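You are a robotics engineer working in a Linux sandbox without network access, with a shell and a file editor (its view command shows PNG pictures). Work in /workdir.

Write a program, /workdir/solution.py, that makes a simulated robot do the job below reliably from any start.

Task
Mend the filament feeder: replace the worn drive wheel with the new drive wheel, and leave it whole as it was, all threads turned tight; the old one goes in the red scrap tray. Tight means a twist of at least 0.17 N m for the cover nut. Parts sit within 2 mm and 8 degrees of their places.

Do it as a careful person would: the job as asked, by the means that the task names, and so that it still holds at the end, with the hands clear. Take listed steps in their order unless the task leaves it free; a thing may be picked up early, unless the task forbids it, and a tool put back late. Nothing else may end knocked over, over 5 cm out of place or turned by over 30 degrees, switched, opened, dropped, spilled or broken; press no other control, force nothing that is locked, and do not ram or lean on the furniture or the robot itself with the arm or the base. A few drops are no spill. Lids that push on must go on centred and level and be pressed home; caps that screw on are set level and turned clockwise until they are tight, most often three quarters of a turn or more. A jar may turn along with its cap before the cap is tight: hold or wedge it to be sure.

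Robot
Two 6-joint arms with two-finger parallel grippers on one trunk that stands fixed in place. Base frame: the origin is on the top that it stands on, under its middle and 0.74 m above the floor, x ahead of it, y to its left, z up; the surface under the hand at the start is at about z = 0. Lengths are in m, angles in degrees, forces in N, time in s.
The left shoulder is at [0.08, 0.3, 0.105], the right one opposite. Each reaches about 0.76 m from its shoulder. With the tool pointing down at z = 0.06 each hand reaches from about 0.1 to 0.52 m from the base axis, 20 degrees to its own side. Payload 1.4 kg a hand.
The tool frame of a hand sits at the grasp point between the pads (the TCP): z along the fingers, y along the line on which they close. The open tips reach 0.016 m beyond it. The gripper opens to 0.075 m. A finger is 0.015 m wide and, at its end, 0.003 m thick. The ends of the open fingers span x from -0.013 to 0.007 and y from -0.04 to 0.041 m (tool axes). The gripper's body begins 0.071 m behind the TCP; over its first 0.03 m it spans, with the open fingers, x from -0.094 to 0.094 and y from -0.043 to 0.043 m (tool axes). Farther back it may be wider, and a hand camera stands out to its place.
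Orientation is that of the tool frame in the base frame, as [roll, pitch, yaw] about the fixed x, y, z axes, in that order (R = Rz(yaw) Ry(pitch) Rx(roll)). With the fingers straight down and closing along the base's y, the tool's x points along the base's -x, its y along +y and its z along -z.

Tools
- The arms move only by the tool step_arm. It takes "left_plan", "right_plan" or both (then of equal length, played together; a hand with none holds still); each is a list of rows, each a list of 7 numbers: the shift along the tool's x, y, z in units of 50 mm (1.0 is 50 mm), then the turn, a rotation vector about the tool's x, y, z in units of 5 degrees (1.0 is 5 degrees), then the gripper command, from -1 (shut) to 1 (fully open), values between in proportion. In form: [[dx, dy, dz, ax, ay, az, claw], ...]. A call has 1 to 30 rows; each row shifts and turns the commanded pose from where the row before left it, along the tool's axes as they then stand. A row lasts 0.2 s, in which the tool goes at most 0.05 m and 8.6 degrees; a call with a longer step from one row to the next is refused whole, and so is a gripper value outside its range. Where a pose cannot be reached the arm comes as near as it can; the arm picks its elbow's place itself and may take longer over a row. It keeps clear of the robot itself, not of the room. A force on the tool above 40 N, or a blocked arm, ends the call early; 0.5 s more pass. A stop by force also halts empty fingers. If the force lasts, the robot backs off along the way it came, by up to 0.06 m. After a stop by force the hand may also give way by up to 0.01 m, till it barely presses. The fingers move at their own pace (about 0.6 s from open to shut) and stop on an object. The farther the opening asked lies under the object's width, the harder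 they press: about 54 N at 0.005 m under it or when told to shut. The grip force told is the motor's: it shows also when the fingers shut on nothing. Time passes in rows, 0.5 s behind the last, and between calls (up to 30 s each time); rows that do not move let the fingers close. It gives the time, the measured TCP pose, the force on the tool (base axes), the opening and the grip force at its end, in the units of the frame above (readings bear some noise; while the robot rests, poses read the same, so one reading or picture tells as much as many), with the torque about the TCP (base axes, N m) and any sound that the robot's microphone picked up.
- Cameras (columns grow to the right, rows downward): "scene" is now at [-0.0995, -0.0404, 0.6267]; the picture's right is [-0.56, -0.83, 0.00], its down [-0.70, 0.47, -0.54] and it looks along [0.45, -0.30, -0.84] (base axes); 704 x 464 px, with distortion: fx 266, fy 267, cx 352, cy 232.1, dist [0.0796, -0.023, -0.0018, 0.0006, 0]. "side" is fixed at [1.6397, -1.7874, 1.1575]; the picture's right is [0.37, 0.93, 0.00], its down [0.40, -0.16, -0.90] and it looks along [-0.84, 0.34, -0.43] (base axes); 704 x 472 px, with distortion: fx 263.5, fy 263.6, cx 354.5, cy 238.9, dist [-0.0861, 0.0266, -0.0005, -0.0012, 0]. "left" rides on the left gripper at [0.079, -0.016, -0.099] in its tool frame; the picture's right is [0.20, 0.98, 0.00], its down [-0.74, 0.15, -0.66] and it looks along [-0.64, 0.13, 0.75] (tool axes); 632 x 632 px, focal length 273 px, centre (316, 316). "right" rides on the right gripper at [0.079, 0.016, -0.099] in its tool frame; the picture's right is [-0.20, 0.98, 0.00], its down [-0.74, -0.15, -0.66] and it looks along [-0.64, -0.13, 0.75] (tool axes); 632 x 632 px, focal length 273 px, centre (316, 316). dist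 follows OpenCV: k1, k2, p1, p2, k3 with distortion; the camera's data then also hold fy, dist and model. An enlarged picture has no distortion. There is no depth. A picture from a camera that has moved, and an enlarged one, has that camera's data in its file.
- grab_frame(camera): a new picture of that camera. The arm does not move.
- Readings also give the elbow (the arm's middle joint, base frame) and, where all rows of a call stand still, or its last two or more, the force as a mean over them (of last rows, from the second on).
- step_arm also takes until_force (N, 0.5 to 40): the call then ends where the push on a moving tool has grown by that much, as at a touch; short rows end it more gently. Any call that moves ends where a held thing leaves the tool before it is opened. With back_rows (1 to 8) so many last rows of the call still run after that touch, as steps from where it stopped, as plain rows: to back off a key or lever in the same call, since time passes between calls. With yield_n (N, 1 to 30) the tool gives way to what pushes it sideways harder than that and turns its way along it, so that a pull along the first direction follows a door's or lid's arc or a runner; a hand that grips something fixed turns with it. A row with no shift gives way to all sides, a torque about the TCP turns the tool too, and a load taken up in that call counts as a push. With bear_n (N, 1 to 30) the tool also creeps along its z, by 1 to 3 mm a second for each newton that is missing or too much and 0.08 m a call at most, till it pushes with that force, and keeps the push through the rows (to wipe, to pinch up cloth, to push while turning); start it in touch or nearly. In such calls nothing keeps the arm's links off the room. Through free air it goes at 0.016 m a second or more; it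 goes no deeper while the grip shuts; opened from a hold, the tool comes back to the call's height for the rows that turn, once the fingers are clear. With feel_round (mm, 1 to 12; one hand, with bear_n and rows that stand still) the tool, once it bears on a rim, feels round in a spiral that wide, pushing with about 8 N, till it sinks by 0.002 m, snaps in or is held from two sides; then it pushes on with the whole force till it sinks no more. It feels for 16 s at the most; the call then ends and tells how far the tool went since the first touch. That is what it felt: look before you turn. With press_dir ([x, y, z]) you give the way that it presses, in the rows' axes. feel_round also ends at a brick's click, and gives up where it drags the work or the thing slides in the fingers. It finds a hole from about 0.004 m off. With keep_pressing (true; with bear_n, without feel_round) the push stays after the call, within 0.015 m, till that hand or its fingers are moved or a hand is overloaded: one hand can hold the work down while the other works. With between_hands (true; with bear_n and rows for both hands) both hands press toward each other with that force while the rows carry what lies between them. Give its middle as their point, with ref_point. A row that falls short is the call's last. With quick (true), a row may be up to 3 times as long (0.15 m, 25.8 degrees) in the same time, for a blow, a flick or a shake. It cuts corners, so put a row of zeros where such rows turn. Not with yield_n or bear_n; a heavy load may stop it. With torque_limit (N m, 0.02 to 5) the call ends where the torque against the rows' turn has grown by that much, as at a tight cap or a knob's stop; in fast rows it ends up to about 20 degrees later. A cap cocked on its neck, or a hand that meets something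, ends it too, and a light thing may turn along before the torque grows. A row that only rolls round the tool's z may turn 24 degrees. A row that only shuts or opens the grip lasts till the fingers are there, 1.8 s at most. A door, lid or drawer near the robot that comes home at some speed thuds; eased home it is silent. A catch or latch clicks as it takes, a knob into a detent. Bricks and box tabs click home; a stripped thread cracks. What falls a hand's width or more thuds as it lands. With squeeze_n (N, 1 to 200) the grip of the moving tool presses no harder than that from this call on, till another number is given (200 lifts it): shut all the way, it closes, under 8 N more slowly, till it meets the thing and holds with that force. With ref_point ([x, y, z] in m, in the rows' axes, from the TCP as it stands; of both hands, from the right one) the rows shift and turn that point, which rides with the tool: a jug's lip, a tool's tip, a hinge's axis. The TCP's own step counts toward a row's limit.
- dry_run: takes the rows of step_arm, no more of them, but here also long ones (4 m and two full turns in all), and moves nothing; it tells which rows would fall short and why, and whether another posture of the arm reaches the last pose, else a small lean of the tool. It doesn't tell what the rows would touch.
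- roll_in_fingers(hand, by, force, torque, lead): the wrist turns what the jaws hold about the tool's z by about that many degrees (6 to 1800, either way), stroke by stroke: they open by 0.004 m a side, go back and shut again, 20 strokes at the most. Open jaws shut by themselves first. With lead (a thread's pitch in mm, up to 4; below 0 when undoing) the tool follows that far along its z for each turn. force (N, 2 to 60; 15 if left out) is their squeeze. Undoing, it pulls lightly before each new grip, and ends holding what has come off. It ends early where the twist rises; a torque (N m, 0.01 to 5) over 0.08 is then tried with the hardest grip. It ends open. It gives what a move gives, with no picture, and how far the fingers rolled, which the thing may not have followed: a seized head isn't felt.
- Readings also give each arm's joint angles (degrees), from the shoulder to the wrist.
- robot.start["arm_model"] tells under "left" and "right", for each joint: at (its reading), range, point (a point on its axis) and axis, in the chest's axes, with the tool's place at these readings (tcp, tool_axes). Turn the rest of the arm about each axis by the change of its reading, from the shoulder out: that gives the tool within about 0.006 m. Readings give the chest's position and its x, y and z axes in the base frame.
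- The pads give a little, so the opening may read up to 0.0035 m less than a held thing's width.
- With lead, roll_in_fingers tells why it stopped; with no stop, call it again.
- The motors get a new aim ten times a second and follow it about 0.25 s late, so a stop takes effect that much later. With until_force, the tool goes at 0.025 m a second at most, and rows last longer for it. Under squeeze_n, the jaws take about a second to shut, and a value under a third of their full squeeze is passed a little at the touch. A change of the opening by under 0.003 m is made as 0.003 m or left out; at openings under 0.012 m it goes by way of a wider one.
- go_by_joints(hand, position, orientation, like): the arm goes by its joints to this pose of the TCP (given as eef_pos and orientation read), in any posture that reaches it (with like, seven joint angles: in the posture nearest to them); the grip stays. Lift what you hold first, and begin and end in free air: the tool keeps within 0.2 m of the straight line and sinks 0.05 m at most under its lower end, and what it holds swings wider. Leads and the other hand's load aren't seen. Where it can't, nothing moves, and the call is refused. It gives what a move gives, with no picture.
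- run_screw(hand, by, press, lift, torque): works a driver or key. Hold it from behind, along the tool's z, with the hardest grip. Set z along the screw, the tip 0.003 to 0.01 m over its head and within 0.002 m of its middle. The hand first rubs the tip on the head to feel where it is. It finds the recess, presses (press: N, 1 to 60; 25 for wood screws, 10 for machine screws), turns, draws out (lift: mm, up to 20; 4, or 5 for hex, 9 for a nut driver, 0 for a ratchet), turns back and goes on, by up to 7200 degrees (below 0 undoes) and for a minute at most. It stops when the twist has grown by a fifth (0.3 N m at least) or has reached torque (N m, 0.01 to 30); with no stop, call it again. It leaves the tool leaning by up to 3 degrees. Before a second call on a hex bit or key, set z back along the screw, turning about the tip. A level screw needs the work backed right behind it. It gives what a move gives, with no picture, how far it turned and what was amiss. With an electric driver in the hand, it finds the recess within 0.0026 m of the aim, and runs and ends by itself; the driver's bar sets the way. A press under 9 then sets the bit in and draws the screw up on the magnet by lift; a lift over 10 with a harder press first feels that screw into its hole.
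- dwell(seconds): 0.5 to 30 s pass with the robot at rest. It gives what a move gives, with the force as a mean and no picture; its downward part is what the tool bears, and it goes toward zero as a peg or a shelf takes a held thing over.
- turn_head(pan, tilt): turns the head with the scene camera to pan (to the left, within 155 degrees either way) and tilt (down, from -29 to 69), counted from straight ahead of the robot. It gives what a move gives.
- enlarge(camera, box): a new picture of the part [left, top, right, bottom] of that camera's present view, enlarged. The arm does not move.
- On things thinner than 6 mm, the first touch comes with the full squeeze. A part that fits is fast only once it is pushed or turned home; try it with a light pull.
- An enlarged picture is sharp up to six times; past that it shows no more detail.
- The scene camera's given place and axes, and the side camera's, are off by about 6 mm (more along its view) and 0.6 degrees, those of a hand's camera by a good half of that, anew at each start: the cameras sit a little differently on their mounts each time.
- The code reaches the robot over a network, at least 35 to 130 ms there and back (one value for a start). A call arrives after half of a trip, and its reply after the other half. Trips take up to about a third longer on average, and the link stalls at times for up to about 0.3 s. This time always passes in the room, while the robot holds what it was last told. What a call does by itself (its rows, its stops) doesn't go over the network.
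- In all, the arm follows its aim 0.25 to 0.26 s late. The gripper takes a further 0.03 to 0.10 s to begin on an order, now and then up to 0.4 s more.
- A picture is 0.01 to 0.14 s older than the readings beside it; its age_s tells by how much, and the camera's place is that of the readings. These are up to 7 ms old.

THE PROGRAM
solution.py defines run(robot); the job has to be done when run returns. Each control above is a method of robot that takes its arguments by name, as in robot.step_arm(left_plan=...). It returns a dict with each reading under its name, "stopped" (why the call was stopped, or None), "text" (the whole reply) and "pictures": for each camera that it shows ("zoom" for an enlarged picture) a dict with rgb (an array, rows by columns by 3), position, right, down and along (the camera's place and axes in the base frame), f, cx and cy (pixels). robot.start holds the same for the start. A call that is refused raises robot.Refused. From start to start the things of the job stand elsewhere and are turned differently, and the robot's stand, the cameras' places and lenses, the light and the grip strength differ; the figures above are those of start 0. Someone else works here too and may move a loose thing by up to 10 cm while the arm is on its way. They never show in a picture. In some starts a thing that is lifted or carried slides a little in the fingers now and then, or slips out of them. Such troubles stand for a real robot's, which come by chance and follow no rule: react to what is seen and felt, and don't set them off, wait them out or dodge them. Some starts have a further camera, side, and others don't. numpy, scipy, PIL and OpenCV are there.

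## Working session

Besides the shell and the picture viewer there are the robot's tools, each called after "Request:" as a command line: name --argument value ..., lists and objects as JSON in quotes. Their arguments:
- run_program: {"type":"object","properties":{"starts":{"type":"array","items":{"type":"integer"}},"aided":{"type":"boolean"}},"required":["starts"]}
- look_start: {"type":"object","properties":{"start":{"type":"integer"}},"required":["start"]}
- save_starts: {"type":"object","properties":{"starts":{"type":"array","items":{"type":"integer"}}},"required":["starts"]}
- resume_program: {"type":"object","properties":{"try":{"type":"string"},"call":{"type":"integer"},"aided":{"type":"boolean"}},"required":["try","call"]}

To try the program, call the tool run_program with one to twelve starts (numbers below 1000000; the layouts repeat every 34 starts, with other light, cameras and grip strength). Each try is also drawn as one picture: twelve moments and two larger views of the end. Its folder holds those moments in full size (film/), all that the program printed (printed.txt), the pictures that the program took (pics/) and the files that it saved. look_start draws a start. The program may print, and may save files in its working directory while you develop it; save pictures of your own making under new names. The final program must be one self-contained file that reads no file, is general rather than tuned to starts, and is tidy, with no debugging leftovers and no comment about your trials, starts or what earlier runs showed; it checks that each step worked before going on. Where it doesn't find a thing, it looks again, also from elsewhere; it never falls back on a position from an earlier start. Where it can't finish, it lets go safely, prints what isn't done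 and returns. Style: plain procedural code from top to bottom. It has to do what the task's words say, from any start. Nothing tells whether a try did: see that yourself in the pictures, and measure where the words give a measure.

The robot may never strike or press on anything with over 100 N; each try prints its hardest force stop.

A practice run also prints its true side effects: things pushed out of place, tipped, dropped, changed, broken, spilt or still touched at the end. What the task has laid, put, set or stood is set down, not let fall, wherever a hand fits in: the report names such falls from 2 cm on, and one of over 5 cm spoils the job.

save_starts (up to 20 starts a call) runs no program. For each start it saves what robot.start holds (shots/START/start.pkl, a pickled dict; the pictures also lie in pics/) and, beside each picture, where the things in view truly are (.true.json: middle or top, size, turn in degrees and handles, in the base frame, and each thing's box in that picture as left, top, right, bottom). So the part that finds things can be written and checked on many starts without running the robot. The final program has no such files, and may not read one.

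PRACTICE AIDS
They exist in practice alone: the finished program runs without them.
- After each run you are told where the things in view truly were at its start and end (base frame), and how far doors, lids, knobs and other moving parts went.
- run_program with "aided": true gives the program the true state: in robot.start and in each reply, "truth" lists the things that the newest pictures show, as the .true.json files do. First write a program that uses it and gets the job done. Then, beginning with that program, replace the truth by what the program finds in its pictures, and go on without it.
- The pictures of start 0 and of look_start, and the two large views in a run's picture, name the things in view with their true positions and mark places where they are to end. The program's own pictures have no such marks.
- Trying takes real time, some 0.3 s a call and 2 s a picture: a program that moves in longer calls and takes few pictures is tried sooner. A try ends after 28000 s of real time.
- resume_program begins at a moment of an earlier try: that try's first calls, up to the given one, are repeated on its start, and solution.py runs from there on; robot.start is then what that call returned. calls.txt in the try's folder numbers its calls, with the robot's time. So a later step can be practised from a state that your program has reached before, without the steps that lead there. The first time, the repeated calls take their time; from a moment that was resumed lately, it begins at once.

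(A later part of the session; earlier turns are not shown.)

```bash
cd /workdir && cat scene.py calib.py see.py
```

```text
def grid(xs, ys, zs):
    return np.array(list(itertools.product(xs, ys, zs)), float)
def ground(p, uv, z):
    """The points at the height z that these pixels look at."""
    C = inv(p['view'])
    ray = np.c_[(np.asarray(uv) + .5 - (p['cx'], p['cy'])) / p['f'], np.ones(len(uv))] @ C[:3, :3].T
    return C[:3, 3] + ray * (z - C[2, 3]) / np.minimum(ray[:, 2:], -1e-3)
def sample(p, image, X, outside=0.0):
    u, v = np.moveaxis(np.rint(pixels(p, carry(p['view'], X))).astype(int), -1, 0)
    i, j = np.clip(v, 0, image.shape[0] - 1), np.clip(u, 0, image.shape[1] - 1)
    return np.where((i == v) & (j == u) & (p['hidden'][i, j] == 0), image[i, j], outside)
def shade(p, colour):
    if colour not in p:
        p[colour] = likeness(p['soft'], colour)
    return p[colour]
BENCH = (118, 135, 147)
def tint_of(p, X):
    """Gains for red, green and blue that give the bench top, the bluest large thing among these points, its own colour."""
    rgb = np.array([sample(p, p['soft'][..., k], X, np.nan) for k in range(3)]).T + 2
    rgb = np.vstack([rgb[np.isfinite(rgb[:, 0])], BENCH])
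    blue = np.log(rgb[:, 2] / rgb[:, 0])
    rgb = rgb[np.abs(blue - np.sort(blue)[len(blue) * 5 // 6]) < .1]
    tint = np.log(BENCH) - np.median(np.log(rgb / rgb.mean(1)[:, None]), 0)
    return np.exp(np.clip(tint - tint.mean(), -.2, .2)).astype(np.float32)
def match(pictures, marks, period):
    """The pose on the bench at which a thing's marks, as (colour, points), best show their colours, and how well they do."""
    plan = np.moveaxis(np.mgrid[-200:1000:4, -900:900:4, 0:1], 0, -1)[:, :, 0]
    maps = {}
    for colour, z in {(colour, z) for colour, X in marks for z in X[:, 2]}:
        seen = [sample(p, shade(p, colour), plan + (0, 0, z), np.nan) for p in pictures]
        maps[colour, z] = np.float32((np.nansum(seen, 0) + .02) / (np.isfinite(seen).sum(0) + .05))
    best = None, 0
    for yaw in range(0, period, 3):
        R = turn([0, 0, yaw])
        score = np.prod([sum(np.roll(maps[colour, x[2]], np.rint(R[:2] @ x / -4).astype(int), (0, 1)) for x in X) / len(X) for colour, X in marks], 0)
        score = cv2.blur(score, (3, 3)) ** (1 / len(marks))
        if score.max() > best[1]:
            best = frame(R, plan.reshape(-1, 3)[score.argmax()]), score.max()
    return best
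def border(hx, hy, z):
    return np.vstack([grid(np.linspace(-.8, .8, 7) * hx, (-hy, hy), [z]), grid((-hx, hx), np.linspace(-.8, .8, 5) * hy, [z])])
EASEL = frame(turn([62, 0, 0]))
FEEDER_MARKS = [('blue', grid((0, -8, 8), (0, -8, 8), [97])), ('orange', grid((-42, -32, -22, 22, 32, 42), (-17, 17), [79])),
                ('grey', border(70, 50, 7)), ('bench', border(83, 63, 0))]
TRAY_MARKS = [('red', np.vstack([grid([0], [0], [3]), border(50, 32, 3)])), ('red', border(71, 51, 30)), ('bench', border(92, 72, 18))]
LEAFLET_MARKS = [(colour, carry(EASEL, [(x, y, 0) for y, xs in rows.items() for x in xs])) for colour, rows in (
    ('vivid', {64: (138, 160, 180), 76: (-53,), 92: (42,), 130: (-12,), 210: (-150, -53), 222: (155,)}),
    ('paper', {90: (-115, -85, -18, 92), 125: (-165, -60, 25, 75), 250: (-160, -70, 30)}),
    ('paper', {16: (-200, -120, 15, 50, 85, 125, 165, 200)}))] + [('bench', grid(range(-200, 201, 40), (-14, -40), [0]))]
HEART = np.array([0, 0, 80.0])
def see_fingers(p):
    bodies = [(X, 'dark' if k > 2 else None) for k, X in enumerate(fingers(p['width']))]
    eye, clear = inv(S.mount0)[:3, 3], np.zeros_like(p['hidden'])
    T = search(p, search(p, S.mount0, bodies, clear, eye, MOUNT, 36), bodies, clear, eye, MOUNT, 12)
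    T, info = fit(p, S.mount0, bodies, clear, eye, MOUNT, (5, 3, 3), T)
    if info['share'] > .85:
        S.finger_views.append(info)
        S.mount = T
    return info
def play_motion(q):
    T, J = chain(q + S.bias)
    J[:3] += np.radians(np.cross(J[3:].T, carry(S.feeder, HEART) - T[:3, 3])).T
    return np.kron(np.eye(2), S.feeder[:3, :3].T) @ J
def calibrate():
    """Joint offsets, the camera's seat and the feeder's place that best explain all views so far."""
    eye = inv(S.mount0)[:3, 3]
    weights = []
    for q, T, H in S.views:
        J = play_motion(q) * PLAY
        weights.append(inv(np.linalg.cholesky(inv(H / 4 + 1e-4 * np.eye(6)) + J @ J.T)))
    def misfit(x):
        mount, feeder = shifted(S.mount0, eye, x[6:12]), S.feeder0 @ flat(*x[12:])
        out = [x / np.r_[[2] * 6, MOUNT, 10, 10, 1, 3]]
        out += [np.linalg.cholesky(v['H'] + 1e-6 * np.eye(6)).T @ (x[6:12] - v['x']) / np.sqrt(len(S.finger_views)) for v in S.finger_views]
        for (q, T, _), W in zip(S.views, weights):
            D = inv(mount @ inv(chain(q + x[:6])[0]) @ feeder) @ T
            out.append(W @ np.r_[carry(D, HEART) - HEART, turn_of(D)])
        return np.hstack(out)
    for _ in range(3):
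        r = misfit(S.fitted)
        J = np.array([(misfit(S.fitted + d) - r) / .01 for d in .01 * np.eye(16)]).T
        S.fitted = S.fitted - np.linalg.lstsq(J, r, rcond=None)[0]
    x = S.fitted
    S.bias, S.mount, S.feeder, S.play = x[:6], shifted(S.mount0, eye, x[6:12]), S.feeder0 @ flat(*x[12:]), np.zeros(6)
def take_up_play(T, H):
    S.play = np.zeros(6)
    D = inv(S.mount @ inv(hand_pose()) @ S.feeder) @ T
    J = play_motion(S.q)
    S.play = -np.linalg.solve(J.T @ H @ J + np.diag(.5 / PLAY ** 2), J.T @ H @ np.r_[carry(D, HEART) - HEART, turn_of(D)])
def make_part(name, kind, width, height, seat, entry, bite, colour, model, lobes=0, under=None):
    """A part's frame stands in the middle of its underside. It goes onto its pin at the height entry, and on the feeder the
    fingers reach down over it by bite. model is its outline from above, under that from below where the two differ.
    A sided part fits only one way up."""
    body = slab(58, 22, 9, 0, 9) if kind == 'cover' else drum(width / 2 + .3, 0, height, n=16)
    return SimpleNamespace(name=name, kind=kind, width=width, height=height, seat=flat(*seat), entry=entry, bite=bite, colour=colour,
                           model=model, lobes=lobes, under=under, body=body, middle=np.array([0, 0, height / 2]),
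                           over=frame(turn([0, 180, 0]), (0, 0, height)), sided=False, state='fitted', pose=None, grasp=None, rise=0.0, found_at=-1e9)
def list_parts():
    nut = [(rim(3.35, 12), 'any'), (rim(12.08, 11.7, 18, .6), 'any'), (drum(12, 3, 12), None), (rim(12.18, .3, 18, .6), 'any')]
    knob = [(drum(15, 2, 12), None), (rim(17, 15, 8, 1.8), 'blue'), (drum(17, 6, 15), None), (rim(17, .6, 8, 1.8), 'blue')]
    wheel = [(rim(4.35, 18), 'any'), (rim(15.05, 17.6), 'any'), (drum(15, 3, 18), None), (rim(15.05, .4), 'any')]
    bearing = [(rim(6.45, 9), 'any'), (rim(11.28, 9), 'blue'), (drum(14.1, 0, 9, .6), 'any')]
    socket = [(drum(8.4, 18, 18, n=6), 'any')] + wheel[1:]
    S.knob = make_part('feed knob', 'knob', 32, 16, (0, 0, 81), 91, 13, 'blue', knob, 8)
    S.nuts = [make_part('cover nut', 'nut', 24, 12, (x, 0, 79), 86.3, 9.5, 'any', nut, 18) for x in (-46, 46)]
    S.cover = make_part('cover', 'cover', 44, 9, (0, 0, 70), 91, 8.5, 'orange', [(slab(58, 22.1, 9, 0, 9, 1), 'orange')])
    S.bearing = make_part('bearing', 'bearing', 28, 9, (0, 0, 60), 91, 7.5, 'blue', bearing)
    S.worn = make_part('worn wheel', 'wheel', 30, 18, (0, 0, 42), 91, 8, 'any', wheel, 0, socket)
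    S.new = make_part('new wheel', 'wheel', 30, 18, (0, 0, 42), 91, 7, 'brass', wheel, 0, socket)
    S.new.state = 'lost'
    S.new.sided = S.knob.sided = True
    S.parts = [S.knob, *S.nuts, S.cover, S.bearing, S.worn, S.new]
PINS = [drum(4, 42, 91, n=8)] + [drum(r, 42, z, at=(x, 0), n=8) for x in (-46, 46) for r, z in ((3, 86.3), (5.3, 70))]
GEAR = [X * (end, end, 1) for end in (1, -1) for X in (slab(24, 8, 0, 42, 53, at=(40, -21)), slab(4, 9, 0, 42, 56, at=(15, -27)),
                                                        slab(4, 9, 0, 42, 56, at=(15, 27)), drum(10, 42, 58, at=(26.5, 0), n=8))]
FRAME = [(X, None) for X in PINS + GEAR] + [(slab(58, 31.15, 8, 40.6, 42.1, .7), 'red'), (slab(24, 24, 0, 7, 36), None), (slab(75, 55, .5, 2.4, 7.2, .5), 'grey')]
WHOLE, WIDE, NEAR, CLOSE = (0, 0, 632, 632), (86, 0, 546, 460), (146, 50, 486, 390), (216, 180, 416, 380)
def pose_of(part):
    return hand_pose() @ part.grasp if part is S.held else S.feeder @ part.seat if part.state == 'fitted' else part.pose
def picture(camera, box):
    reply = S.reply
    p = soften(dict(S.robot.enlarge(camera=camera, box=[int(v) for v in box])['pictures']['zoom']))
    p['hidden'] = np.zeros(p['rgb'].shape[:2], np.uint8)
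    if camera == 'scene':
        p['view'] = S.scene_view = inv(camera_pose(p))
        cube = grid((-1, 1), (-1, 1), (-1, 1))
        for hand in ('left', 'right'):
            tool = tool_of(reply, hand)
            shoulder, elbow, wrist = S.shoulders[hand], np.array(reply[hand + '_elbow']) * 1000, carry(tool, (-44, 0, -240))
            for a, b in ((shoulder * (1, 1, 0), shoulder), (shoulder, elbow), (elbow + (0, 0, 50), wrist), (wrist, carry(tool, (-35, 0, -90)))):
                paint(p['hidden'], p, carry(p['view'], np.vstack([a + 36 * cube, b + 36 * cube])), 0)
            for X in fingers(reply[hand + '_grip_width'] * 1000):
                paint(p['hidden'], p, carry(p['view'] @ tool, X), p['f'] / 100)
        around = grid(range(100, 400, 10), range(-250, 250, 10), [0])
    else:
        p['view'], p['width'] = S.mount @ inv(hand_pose()), S.width
        for X in fingers(S.width):
            paint(p['hidden'], p, carry(S.mount, X), p['f'] / 110)
        paint(p['hidden'], p, grid((-55, 55), (45, 150), [100]), 0)
        around = hand_pose()[:3, 3] * (1, 1, 0) + grid(range(-160, 161, 10), range(-160, 161, 10), [0])
    if camera not in S.tint:
        S.tint[camera] = tint_of(p, around)
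    p['soft'] *= S.tint[camera]
    return p
def snap(box):
    return picture(S.hand, box)
def overview():
    height, width = S.start['pictures']['scene']['rgb'].shape[:2]
    return picture('scene', (0, 0, width, height))
def zoom_on(camera, X, margin):
    """An enlarged picture of these points and what lies round them."""
    lens = S.start['pictures'][camera]
    view = S.mount @ inv(hand_pose()) if camera == S.hand else S.scene_view
    uv = pixels(lens, carry(view, (X[:, None] + margin * grid((-1, 1), (-1, 1), [0])).reshape(-1, 3)))
    size = np.array(lens['rgb'].shape[1::-1])
    side = np.clip(np.ptp(uv, axis=0).max(), 130, size.min())
    corner = np.clip((uv.min(0) + uv.max(0) - side) / 2, 0, size - side)
    return picture(camera, (*corner, *corner + side))
def see_feeder(p, rough=False, learn=False):
    """Fits the feeder's outline, which tells where the hand truly is."""
    bodies = [(carry(inv(S.feeder) @ pose_of(q), q.body), None) for q in S.parts if q is S.held or q.state != 'lost' and q is not S.cover]
    if S.cover is not S.held and S.cover.state != 'lost':
        bodies.append((carry(inv(S.feeder) @ pose_of(S.cover), S.cover.model[0][0]), 'orange' if S.cover.state == 'fitted' else None))
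    bodies += FRAME
    guess = T = S.mount @ inv(hand_pose()) @ S.feeder
    loose = np.array([10, 10, 8, 3.5, 3.5, 4]) if rough else np.array([2, 2, 2, .5, .5, .6])
    for reach in (70, 40, 16) if rough else (20,):
        T = search(p, T, bodies, p['hidden'], HEART, loose, reach)
    T, info = fit(p, guess, bodies, p['hidden'], HEART, loose, (6, 4, 3), T)
    good = info['share'] > .65 and info['count'] > 60
    if good:
        if learn:
            S.views.append((S.q, T, info['H']))
            calibrate()
        take_up_play(T, info['H'])
        p['view'] = S.mount @ inv(hand_pose())
    log('feeder', info['share'], info['count'], info.get('x'), 'play', S.play)
    return good
def see_part(p, part, guess, loose, hidden=None):
    """The part's pose near a guess, and the share of its outline that is seen there."""
    hidden = p['hidden'] if hidden is None else hidden
    guess, loose = p['view'] @ guess, np.array(loose, float)
    from_below = guess[:3, 2] @ carry(guess, part.middle) > 0
    over, model = (part.over, part.under or part.model) if from_below else (np.eye(4), part.model)
    lobes = 6 if from_below and part.kind == 'wheel' else part.lobes
    if part.kind != 'cover':
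        loose[5] = 45 / lobes if lobes else .01
    best = guess @ over, dict(share=0, count=0)
    for phase in np.array([0, 1, -1, 2, -2]) * 72 / lobes if lobes else [0]:
        start = T = guess @ over @ flat(0, 0, 0, phase)
        reach = int(3 * max(*loose[:3], loose[5] * (part.kind == 'cover')) * p['f'] / max(guess[2, 3], 50)) + 4
        for reach in (min(reach, 160), 24) if reach > 36 else (reach,):
            T = search(p, T, model, hidden, part.middle, loose, reach)
        T, info = fit(p, start, model, hidden, part.middle, loose, (5, 4, 3), T)
        if info['count'] > 25 and info['share'] > best[1]['share']:
            best = T, info
    log('see', part.name, best[1]['share'], best[1]['count'], best[1].get('x'))
    return inv(p['view']) @ best[0] @ over, best[1]['share']
def see_held():
    """Measures how the part sits in the fingers."""
    part = S.held
    p = snap(NEAR if part.kind == 'cover' else CLOSE)
    for loose, least in (((.8, .8, .8, 1.2, 1.2, 1), .8), ((3, 3, 3, 6, 6, 1), .6)):
        pose, share = see_part(p, part, pose_of(part), loose)
        if share > least:
            part.grasp = inv(hand_pose()) @ pose
            break
    log('held', carry(part.grasp, part.middle), np.degrees(part.grasp[:2, 2]), S.width)
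def level_of(part):
    """The height of the part's underside on its shaft or studs as the hand's camera sees it; None if it is not there."""
    see_feeder(snap(NEAR))
    foot = S.feeder @ flat(*part.seat[:2, 3])
    p = zoom_on(S.hand, carry(foot, np.vstack([part.body + (0, 0, z) for z in (part.seat[2, 3], part.entry)])), 8)
    def look(level):
        hidden = p['hidden'].copy()
        for X in PINS:
            top = (level + part.height) * (part.kind == 'cover' or abs(X[:, 0].mean() - part.seat[0, 3]) < 1)
            if X[:, 2].max() > max(top, level):
                paint(hidden, p, carry(p['view'] @ S.feeder, np.maximum(X, (-99, -99, max(top, level)))), 4)
        pose, share = see_part(p, part, raised(foot, level), (.6, .6, 1.2, 1, 1, .5), hidden)
        return share, pose[2, 3] - foot[2, 3]
    share, level = look(max(look(level) for level in np.arange(part.seat[2, 3], part.entry, 3))[1])
    log('level', part.name, share, level, where(part))
    return level if share > .62 else None
```

```bash
cd /workdir && cat find.py plan.py
```

```text
def edge_fields(p):
    """For each of eight directions, how surely an edge runs that way near each pixel."""
    light = np.linalg.norm(p['soft'], axis=2, keepdims=True) + 40
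    gx, gy = (cv2.Sobel(p['soft'], cv2.CV_32F, *order) / (4 * light) for order in ((1, 0), (0, 1)))
    rise = [np.linalg.norm(gx * np.cos(a) + gy * np.sin(a), axis=2) for a in np.arange(8) * np.pi / 8]
    level = [np.maximum(rise[k - 4] - 1.2 * rise[k] - .01, 0).astype(np.float32) for k in range(8)]
    return np.array([cv2.GaussianBlur(cv2.dilate(x / (x + .05), np.ones((4, 4))), (0, 0), .8) for x in level])
def contour(part, R, toward):
    """Points on the edges of the part, turned by R and seen from these directions, and the way that the edge runs at each."""
    half, toward = np.array([0, 0, part.height / 2]), toward @ R
    if part.kind == 'cover':
        ring = np.vstack([grid(range(-42, 43, 14), (-22, 22), [0]), grid((-58, 58), (-9, -3, 3, 9), [0])])
        along = np.where(np.abs(ring[:, :1]) > 50, (0, 1, 0), (1, 0, 0))
    else:
        ring = drum(part.width / 2, 0, 0, n=20)[:20]
        along = np.cross((0, 0, .05), ring)
    near = np.sign(toward[:, None, 2:]) * half
    X, along = [ring + near, np.where((toward @ ring.T > 0)[..., None], ring - near, ring + near)], [along, along]
    if R[2, 2] < .5:
        side = np.cross(toward, (0, 0, part.width / 2)) / np.hypot(*toward.T[:2])[:, None]
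        X += [way * side[:, None] + np.linspace(-.7 * half, .7 * half, 8) for way in (1, -1)]
        along += [np.tile(half / 9, (16, 1))]
    return np.concatenate(X, 1) @ R.T, np.vstack(along) @ R.T
def over_deck(points, margin):
    return (np.abs(carry(inv(S.feeder), points)[..., :2]) < (58 + margin, 31 + margin)).all(-1)
def could_lie(part, spots):
    """Whether the part's middle could rest at these places, within the hand's reach."""
    others = np.array([carry(pose_of(q), q.middle) for q in S.parts if q is not part and q.state != 'lost' and 'cover' not in (q.kind, part.kind)] + [(0, 0, 0)])
    z = spots[:, 2]
    rests = np.where(z > 42, over_deck(spots, 6) & (z < 110), ~over_deck(spots, -6) & (z > part.height / 2 - 9))
    return rests & (reach_of(spots) < 600) & (np.linalg.norm(spots[:, None] - others, axis=2).min(1) > 13)
def likely_poses(p, part, farthest):
    """Poses of the part, standing or on its side, whose contour lies on edges in the picture; the best come first."""
    fields, eye = edge_fields(p), inv(p['view'])[:3, 3]
    if S.leaflet is not None:
        page = carry(p['view'] @ S.leaflet @ EASEL, grid(range(-215, 216, 43), range(15, 316, 30), [0]))
        if (page[:, 2] > 30).any():
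            paint(p['hidden'], p, page[page[:, 2] > 30], 0)
    colour = cv2.blur(shade(p, part.colour).astype(np.float32) * (p['hidden'] == 0), (25, 25))
    busy = cv2.blur(fields.max(0) * (p['hidden'] == 0), (61, 61)) + (part.kind == 'cover')
    uv = np.argwhere(((colour > .12) & (busy > .08))[::3, ::3])[:, ::-1] * 3
    if part.kind == 'cover':
        turns = [turn([0, 0, yaw_of(part.pose) + yaw]) for yaw in range(-90, 90, 3)]
    else:
        turns = [np.eye(3)] + [turn([0, 0, yaw]) @ turn([0, 90, 0]) for yaw in range(0, 180, 15)]
    found, hidden, bare = [], p['hidden'].copy(), (.4 + .6 * shade(p, 'bench')) * ramp(fields.max(0), .7, .3)
    for floor in (80, 62, 44, 2):
        if floor < 10:
            paint(hidden, p, carry(p['view'] @ S.feeder, slab(58, 31, 8, 36, 42)), 3)
        fields[:, hidden > 0] = .3
        for R in turns:
            spots = ground(p, uv, floor - ((part.body - part.middle) @ R.T)[:, 2].min())
            spots = spots[(np.linalg.norm(spots - eye, axis=1) < farthest) & could_lie(part, spots)]
            X, along = contour(part, R, eye - spots)
            a, b = (pixels(p, carry(p['view'], spots[:, None] + X + step)) for step in (0, along))
            way = np.arctan2((b - a)[..., 1], (b - a)[..., 0])
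            u, v = np.moveaxis(np.clip(np.rint(a).astype(int), 0, np.array(colour.shape[::-1]) - 1), -1, 0)
            weights = np.cos(way - np.arange(4)[:, None, None] * np.pi / 4) ** 4 + .01
            by_way = (fields[np.rint(way * 8 / np.pi).astype(int) % 8, v, u] * weights).sum(2) / weights.sum(2)
            alone = sample(p, bare, spots[:, None] + 1.5 * X, .5).mean(1)
            score = (2 * by_way.min(0) + by_way.mean(0)) / 3 * (.8 + .3 * alone) - .03 * (R[2, 2] < .5)
            found += [(score[k], frame(R, spots[k]) @ frame(t=-part.middle)) for k in np.argsort(-score)[:40]]
    out = []
    for score, pose in sorted(found, key=lambda f: -f[0]):
        at = pixels(p, carry(p['view'] @ pose, part.middle))
        if len(out) < 6 and all(np.linalg.norm(at - other) > 14 or abs(pose[2, 2] - T[2, 2]) > .5 for _, T, other in out):
            out.append((score, pose, at))
    log('likely', part.name, [(round(float(s), 2), carry(inv(S.feeder) @ T, part.middle).round().tolist(), round(tilt_of(T))) for s, T, _ in out])
    return [pose for score, pose, _ in out if score > .4]
def hide_screens(p, part, pose):
    """Masks the things that stand between the camera and the part; gives the share of the part that is then hidden."""
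    for T, half in obstacles(part):
        middle, eye = carry(T @ pose, part.middle), (T @ inv(p['view']))[:3, 3]
        nearest, corners = np.clip(middle, -half, half), carry(p['view'] @ inv(T), grid(*zip(-half, half)))
        if half.max() < 80 and corners[:, 2].min() > 20 and (eye - nearest) @ (middle - nearest) < 0:
            paint(p['hidden'], p, corners, 2)
    area = np.zeros_like(p['hidden'])
    paint(area, p, carry(p['view'] @ pose, part.body), 0)
    return (area & p['hidden']).sum() / (area.sum() + 1)
def shows_hole(p, part, pose):
    """Whether the face toward the camera is dark in its middle."""
    light, z = np.log(p['soft'].sum(2) + 10), part.height * (facing(part, pose) > 0)
    inner, outer = (sample(p, light, carry(pose, rim(r, z)), np.nan) for r in (2, 7))
    return np.sum(outer - inner > .35) > np.sum(outer - inner < .35)
def recognise(part, guess):
    """The part's pose if the hand's camera, enlarged, shows it near the guess with either face up; else None."""
    p = zoom_on(S.hand, carry(guess, part.body), 10)
    if hide_screens(p, part, guess) > .6:
        return None
    starts, fits = (guess, guess @ part.over) if part.under and abs(facing(part, guess)) > .4 else [guess], []
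    for loose in ((3, 3, 3, .5, .5, 4), (4, 4, 4, 9, 9, 4)):
        fits += [see_part(p, part, start, loose) for start in starts]
        pose, share = max(fits, key=lambda f: f[1] + .015 * f[0][:3, 2] @ guess[:3, 2])
        if share > .88:
            break
    if share < .68 + .04 * abs(pose[2, 2]) or not could_lie(part, carry(pose, [part.middle]))[0]:
        return None
    face = facing(part, pose)
    return pose @ part.over if part is S.knob and abs(face) > .3 and shows_hole(p, part, pose) == (face > 0) else pose
def facing(part, pose):
    """1 if the part's top faces the hand's camera, -1 if its underside does, 0 if it is seen edge on."""
    ray = (hand_pose() @ inv(S.mount))[:3, 3] - carry(pose, part.middle)
    return pose[:3, 2] @ ray / np.linalg.norm(ray)
def confirm(part, pose):
    """Looks at a find again, from near by and from another side, where one of its faces shows."""
    middle = carry(pose, part.middle)
    edge_on = [middle + side * np.cross(pose[:3, 2], (0, 0, 170)) + (0, 0, 215) for side in (1, 0, -1)]
    look_at(middle, 2 * edge_on if abs(pose[2, 2]) < .5 else [(hand_pose() @ inv(S.mount))[:3, 3]])
    seen = recognise(part, pose)
    if seen is None:
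        near = [T for T in likely_poses(snap(WHOLE), part, 480) if np.linalg.norm(carry(T, part.middle) - middle) < 30]
        seen = next((T for T in (recognise(part, guess) for guess in near) if T is not None), None)
    return seen if seen is not None and abs(facing(part, seen)) > .3 else None
def places_to_look(part):
    feeder = S.feeder[:3, 3]
    if part.pose is not None:
        last = part.pose[:3, 3] * (1, 1, 0)
        yield from [last + (0, 0, 80 * over_deck(last, 6))] * 2
    for middle in [feeder] + [feeder + d for d in grid((-200, 200), (-200, 200), [0])]:
        for pose in likely_poses(zoom_on('scene', middle[None], 230), part, 1200)[:2]:
            yield pose[:3, 3]
        if middle is feeder:
            yield carry(S.tray, (0, 0, 20))
            yield from carry(S.feeder, drum(140, 0, 0, n=6)[:6])
    yield from carry(S.feeder, drum(300, 0, 0, n=8)[:8])
def sits_on_pin(part):
    """Looks whether a part that was last near its own pin is on it."""
    if part.pose is not None and off_centre(part) < 20:
        go_over(raised(grasp_for(part, S.feeder @ part.seat, part.bite), part.entry - part.seat[2, 3] + part.bite + 8))
        level = level_of(part)
        if level is not None and level < part.entry - .5:
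            part.state, part.rise = 'fitted', max(0, level - part.seat[2, 3])
    return part.state == 'fitted'
def find(part):
    """Searches for a part whose place is not known."""
    grip(75)
    if sits_on_pin(part):
        return
    eyes, tried = [], []
    for place in places_to_look(part):
        if place[0] < -30 or not 110 < reach_of(place) < 600:
            continue
        eyes.append(look_at(place, eyes[-1:]))
        finds = []
        for rank, guess in enumerate(likely_poses(snap(WHOLE), part, 480)):
            if all(np.abs(gap(guess, T)).max() > 10 for T in tried):
                if abs(facing(part, guess)) > .3 and (seen := recognise(part, guess)) is not None:
                    finds.insert(0, seen)
                    break
                if rank < 2 and abs(facing(part, guess)) < .45:
                    finds.append(guess)
        for guess in finds:
            tried.append(guess)
            if (seen := confirm(part, guess)) is not None:
                part.pose, part.state, part.found_at = seen, 'loose', S.reply['time']
                log('FOUND', part.name, where(part))
                sits_on_pin(part)
                return
    raise Hopeless(f'the {part.name} is not to be found')
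def just_found(part):
    return S.reply['time'] < part.found_at + 40
def tray_guesses():
    yield S.tray
    for pan in (0, -50, 50) if S.has_head else ():
        face_feeder(pan)
        pose, score = match([overview()], TRAY_MARKS, 180)
        face_feeder()
        if score > .55:
            yield pose
    yield from (flat(*at) for at in carry(S.feeder, drum(200, 0, 0, n=6)[:6]))
def find_tray():
    """Looks at the tray from above, as it may have been moved."""
    for pose in tray_guesses():
        for _ in range(2):
            look_at(carry(pose, (0, 0, 20)), backs=(-15, 15))
            p = snap(WHOLE)
            if S.held:
                paint(p['hidden'], p, carry(p['view'] @ pose_of(S.held), S.held.body), 3)
            pose, score = match([p], TRAY_MARKS, 180)
            log('tray', score, pose[:3, 3], yaw_of(pose))
            if score > .72:
                S.tray = pose
                return
            if score < .5:
                break
    raise Hopeless('the scrap tray is not to be found')
def face_feeder(aside=0):
    if S.has_head:
        S.robot.turn_head(pan=float(np.degrees(np.arctan2(S.feeder[1, 3], S.feeder[0, 3])) + aside), tilt=58)
CRUISE, LEAN = 122.0, 36.0
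WRIST_MOTOR = drum(38, -40, 90, n=8)[8:24]
def block(T, X):
    low, high = np.min(X, 0), np.max(X, 0)
    return inv(T @ frame(t=(low + high) / 2)), (high - low) / 2
def obstacles(but=None):
    out = [block(S.feeder, X) for X in PINS + GEAR + [slab(75, 55, 0, 0, 7.3), slab(58, 31, 0, 7, 42)]]
    out += [block(pose_of(q), q.body) for q in S.parts if q is not but and q is not S.held and q.state != 'lost']
    if S.tray is not None:
        out += [block(S.tray, [(x * 75, y * 55, 0), (x * 68 - y * 75, y * 48 - x * 55, 30), (x * 68 + y * 75, y * 48 + x * 55, 30)])
                for x, y in ((1, 0), (-1, 0), (0, 1), (0, -1))]
    if S.leaflet is not None:
        out.append(block(S.leaflet @ EASEL, [(-235, -20, -170), (235, 310, 12)]))
    out += [block(flat(*at[:2]), X) for at in S.shoulders.values() for X in (slab(45, 45, 0, 0, 330), slab(38, 105, 0, 0, 12, at=(-10, 0)))]
    out += [block(flat(0, 0), X) for X in (slab(38, 38, 0, 0, 600), slab(50, 50, 0, 0, 12))]
    idle = 'left' if S.hand == 'right' else 'right'
    tool = tool_of(S.start, idle)
    span = np.linalg.norm(tool[:3, 3] - S.shoulders[idle])
    return out + [block(tool, slab(110, 70, 0, -300, 25)), block(tool, [(-110, -75, -300), (span, 75, -100)])]

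def distance(X, blocks):
    """How far each point lies outside the nearest block."""
    out = np.full(X.shape[:-1], 1e3)
    for T, half in blocks:
        d = np.abs(carry(T, X)) - half
        out = np.minimum(out, np.linalg.norm(np.maximum(d, 0), axis=-1) + np.minimum(d.max(-1), 0))
    return out
def envelope(opening):
    """Points on the outside of the fingers, the gripper's body, the camera and the wrist."""
    out = [(x, side * (opening / 2 + y), z) for z in (16, 10, 4, -3, -12, -22, -33, -44, -55, -66) for side in (1, -1)
           for x in np.linspace(-7 - (16 - z) * .9, 6.5, 5) for y in (0, np.interp(-z, (-16, 13, 66), (3, 8, 30)))]
    out += [(x, y, z) for x in range(-94, 95, 47) for y in (-45, 0, 45) for z in (-71, -101, -125)]
    out += [(x - 44, y, z) for x, y, z in drum(45, -260, -160, n=8)]
    return np.array(out, float)
def with_wrist(T, X):
    """These points of the tool at the pose T, and points on the wrist's motor, which stands out away from the shoulder."""
    wrist = carry(T, (-44, 0, -170))
    motor = wrist + (wrist - S.shoulders[S.hand]) * (55, 55, 0) / reach_of(wrist)
    return np.vstack([carry(T, X), motor + WRIST_MOTOR])
def clearance(T, X, blocks):
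    """The room round these points of the tool on a straight way down to the pose T."""
    return distance(with_wrist(T, X) + np.array([0, 12, 30, 60])[:, None, None] * (0, 0, 1), blocks).min()
def reach_of(point):
    return np.linalg.norm((point - S.shoulders[S.hand])[..., :2], axis=-1)
def strain(T):
    """Zero for a pose that the arm takes with ease, large for one that it cannot take."""
    q = posture(T)
    miss = np.abs(gap(hand_pose(q), T)).max()
    margin = np.minimum(q - S.range[:, 0], S.range[:, 1] - q)
    cramp = max(0, 25 - margin[2]) + max(0, 150 - reach_of(T[:3, 3])) + max(0, abs(q[0]) - 95)
    return 10 * miss + 20 * max(0, 6 - margin[[0, 1, 4, 5]].min()) + cramp + abs(q[5]) / 60
def arc(A, B):
    """Poses from A to B on a curve round the shoulder."""
    a, b, shoulder, poses = posture(A), posture(B), S.shoulders[S.hand], []
    for w in np.linspace(0, 1, int(np.abs(b - a).max() / 7) + 2):
        point = (A + w * (B - A))[:3, 3]
        widen = np.interp(w, (0, 1), reach_of(np.array([A, B])[:, :3, 3])) / reach_of(point)
        poses.append(frame(hand_pose(a + w * (b - a))[:3, :3], shoulder + (point - shoulder) * (widen, widen, 1)))
    return poses
def go_over(goal):
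    """Up to a safe height, across by the clearest of a few ways, and down to the goal."""
    here = hand_pose()
    way = gap(here, goal)
    if np.linalg.norm(way[:2]) < 4 and np.linalg.norm(way[3:]) < 5:
        return travel(goal)
    a, b = (raised(T, max(0, CRUISE - T[2, 3])) for T in (here, goal))
    X, blocks, ways = envelope(S.width), obstacles(), []
    inward = (a[:3, 3] + b[:3, 3]) / 2 * (0, 0, 1) + S.feeder[:3, 3]
    for between in ([], [frame(b[:3, :3], a[:3, 3])], [frame(a[:3, :3], b[:3, 3])], [frame(a[:3, :3], inward), frame(b[:3, :3], inward)]):
        poses = [a] + [T for A, B in zip([a] + between, between + [b]) for T in arc(A, B)[1:]]
        tight = np.maximum(0, 25 - distance(np.array([with_wrist(T, X[X[:, 2] < -20]) for T in poses]), blocks).min(1))
        ways.append((tight.max() + tight.mean() + len(between), poses))
    travel(*min(ways, key=lambda w: w[0])[1], *[raised(goal, by) for by in (45, 33, 22, 13, 6) if goal[2, 3] + by < CRUISE], goal)
def tilt_of(T):
    return np.degrees(np.arccos(np.clip(T[2, 2], -1, 1)))
def best_of(options, opening, blocks):
    """Of hand poses, given as (cost, pose), the one that has room and that the arm takes with ease, and its cost."""
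    X = envelope(opening)
    near = np.array([T[:3, 3] for _, T in options])
    blocks = [b for b in blocks if distance(near, [b]).min() < 250]
    rooms = np.array([clearance(T, X, blocks) for _, T in options])
    costs = [cost for cost, _ in options] + np.maximum(0, (20, 6, -1) - rooms[:, None]) @ (.4, 4, 10)
    for failed in S.shunned:
        costs += [25 * (np.abs(gap(T, failed)) < (30, 30, 60, 20, 20, 40)).all() for _, T in options]
    best = None, 1e9
    for k in np.argsort(costs):
        if costs[k] < best[1]:
            best = min(best, (options[k][1], costs[k] + strain(options[k][1])), key=lambda o: o[1])
    return best
def grasp_for(part, pose, bite):
    """The hand's pose for taking a part, as near along its axis as there is room for; the fingers reach down over it by bite."""
    axis, across = pose[:3, 2], np.cross(pose[:3, 2], (0, 0, 1))
    if part.kind == 'cover':
        ways = [([pose[:3, 1]], part.width)]
    elif abs(axis[2]) > .99:
        ways = [([turn([0, 0, yaw_of(pose) + yaw])[:, 1] for yaw in range(0, 180, 10)], part.width)]
    else:
        ways = [([across / np.linalg.norm(across)], part.width)] + [([axis], part.height)] * int(abs(axis[2]) < .3)
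    return min((best_grasp(part, pose, bite, *way) for way in ways), key=lambda g: g[1])[0]
def best_grasp(part, pose, bite, closings, span):
    """The best pose with the fingers closing along one of these lines, and its cost."""
    middle, X, options = carry(pose, part.middle), envelope(span), []
    floor = carry(pose, part.body)[:, 2].min() + part.height - bite
    for y, lean in itertools.product(np.vstack([closings, np.negative(closings)]), np.linspace(-LEAN, LEAN, 7)):
        x = np.cross((0, 0, 1), y) / np.hypot(*y[:2])
        T = frame(np.c_[x, y, np.cross(x, y)] @ turn([0, lean, 0]), middle)
        skew = 180 - tilt_of(inv(T) @ pose)
        skew = skew if part.sided else min(skew, 180 - skew)
        back = (carry(T, X)[:, 2].min() - floor) / -T[2, 2]
        T = T @ frame(t=(0, 0, min(back, -12 if skew > 40 else bite - part.height / 2 - 16)))
        home = 0 if skew > 14 or part.kind not in ('knob', 'cover') else min(strain(S.feeder @ part.seat @ inv(pose) @ T), 20)
        options.append((skew / 2 + abs(lean) / 20 + home + 200 * (skew > 150), T))
    return best_of(options, span + 13, obstacles(part))
def skew_of(part):
    """How far the held part's axis is turned from the tool's."""
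    return 180 - tilt_of(part.grasp)
def by_its_faces(part):
    return abs(part.grasp[1, 2]) > .7
def span_of(part):
    return part.height if by_its_faces(part) else part.width
def ways_to_lay(part, pose, step=10):
    """Hand poses that bring the held part to this pose or to one that looks the same, as upright as the hand's lean allows."""
    step = 180 if part.kind == 'cover' else 45 if part.kind == 'knob' else step
    middle, hinge = carry(part.grasp, part.middle), np.cross((0, 0, 1), part.grasp[:3, 2])
    left = max(0, skew_of(part) - (0 if by_its_faces(part) else LEAN))
    grasp = frame(turn(left * hinge / (np.linalg.norm(hinge) + 1e-9)), middle) @ frame(t=-middle) @ part.grasp
    lift = -carry(inv(grasp) @ part.grasp, part.body)[:, 2].min()
    return [((30 if step > 40 else 3) * (yaw > 0), pose @ flat(0, 0, lift, yaw) @ inv(grasp)) for yaw in range(0, 360, step)]
def look_at(point, earlier=(), backs=(20, 60, 110, 160)):
    """Takes the hand's camera to where it sees this point, well away from its earlier places; gives its new place."""
    point, blocks, options = np.asarray(point, float), obstacles(), []
    for yaw, back in itertools.product(range(0, 360, 20), backs):
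        T = upright((*point[:2], CRUISE + 6), yaw) @ frame(t=(back, 0, 0))
        eye = (T @ inv(S.mount))[:3, 3]
        sight = distance(np.linspace(point + (0, 0, 14), eye, 16)[1:], blocks).min()
        way = gap(hand_pose(), T)
        known = sum(max(0, 200 - np.linalg.norm(eye - other)) for other in earlier)
        options.append((np.linalg.norm(way) / 50 + back / 25 + max(0, 12 - sight) + known / 6, T))
    go_over(best_of(options, S.width, blocks)[0])
    return (hand_pose() @ inv(S.mount))[:3, 3]
def free_spot(part):
    """A bare place on the bench near the feeder where the hand has room, as a pose of the part."""
    p = zoom_on('scene', S.feeder[None, :3, 3], 230) if S.has_head else snap(WHOLE)
    bare = shade(p, 'bench') * ramp(edge_fields(p).max(0), .6, .3)
    blocks = obstacles(part)
    known = [carry(S.feeder, slab(90, 70, 0, 0, 0))] + [at + slab(38, 100, 0, 0, 0) for at in S.shoulders.values()]
    known += [carry(T, X) for T, X in ((S.tray, slab(75, 55, 0, 0, 0)), (S.leaflet, slab(200, 0, 0, 0, 0))) if T is not None]
    bench = cv2.convexHull(np.vstack(known)[:, :2].astype(np.float32))
    patch = grid(range(-66, 67, 11), range(-30, 31, 10), [0]) if part.kind == 'cover' else grid(range(-24, 25, 8), range(-24, 25, 8), [0])
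    options = []
    for spot in carry(S.feeder, grid(range(-264, 265, 12), range(-264, 265, 12), [0])):
        off_bench = max(0, 25 - cv2.pointPolygonTest(bench, (float(spot[0]), float(spot[1])), True))
        reach = reach_of(spot)
        if off_bench < 60 and 160 < reach < 430:
            for yaw in (0, 45, 90, 135) if part.kind == 'cover' else [0]:
                options.append((np.linalg.norm(spot - hand_pose()[:3, 3] * (1, 1, 0)) / 10 + off_bench + max(0, abs(reach - 300) - 60) / 4,
                                flat(*spot, yaw_of(S.feeder) + yaw)))
    patches = np.array([carry(T, patch) for _, T in options])
    costs = np.array([c for c, _ in options]) + 120 * (1 - sample(p, bare, patches, .85).mean(1))
    costs += 1.5 * np.maximum(0, 22 + .6 * skew_of(part) - distance(patches + (0, 0, 3), blocks).min(1))
    best = 1e9, None
    for k in np.argsort(costs)[:60]:
        if costs[k] < best[0] - 2:
            best = min(best, (costs[k] + best_of(ways_to_lay(part, options[k][1], 30), part.width + 16, blocks)[1], options[k][1]), key=lambda o: o[0])
    log('spot', part.name, best[0], carry(inv(S.feeder), best[1][:3, 3]))
    return best[1]
```

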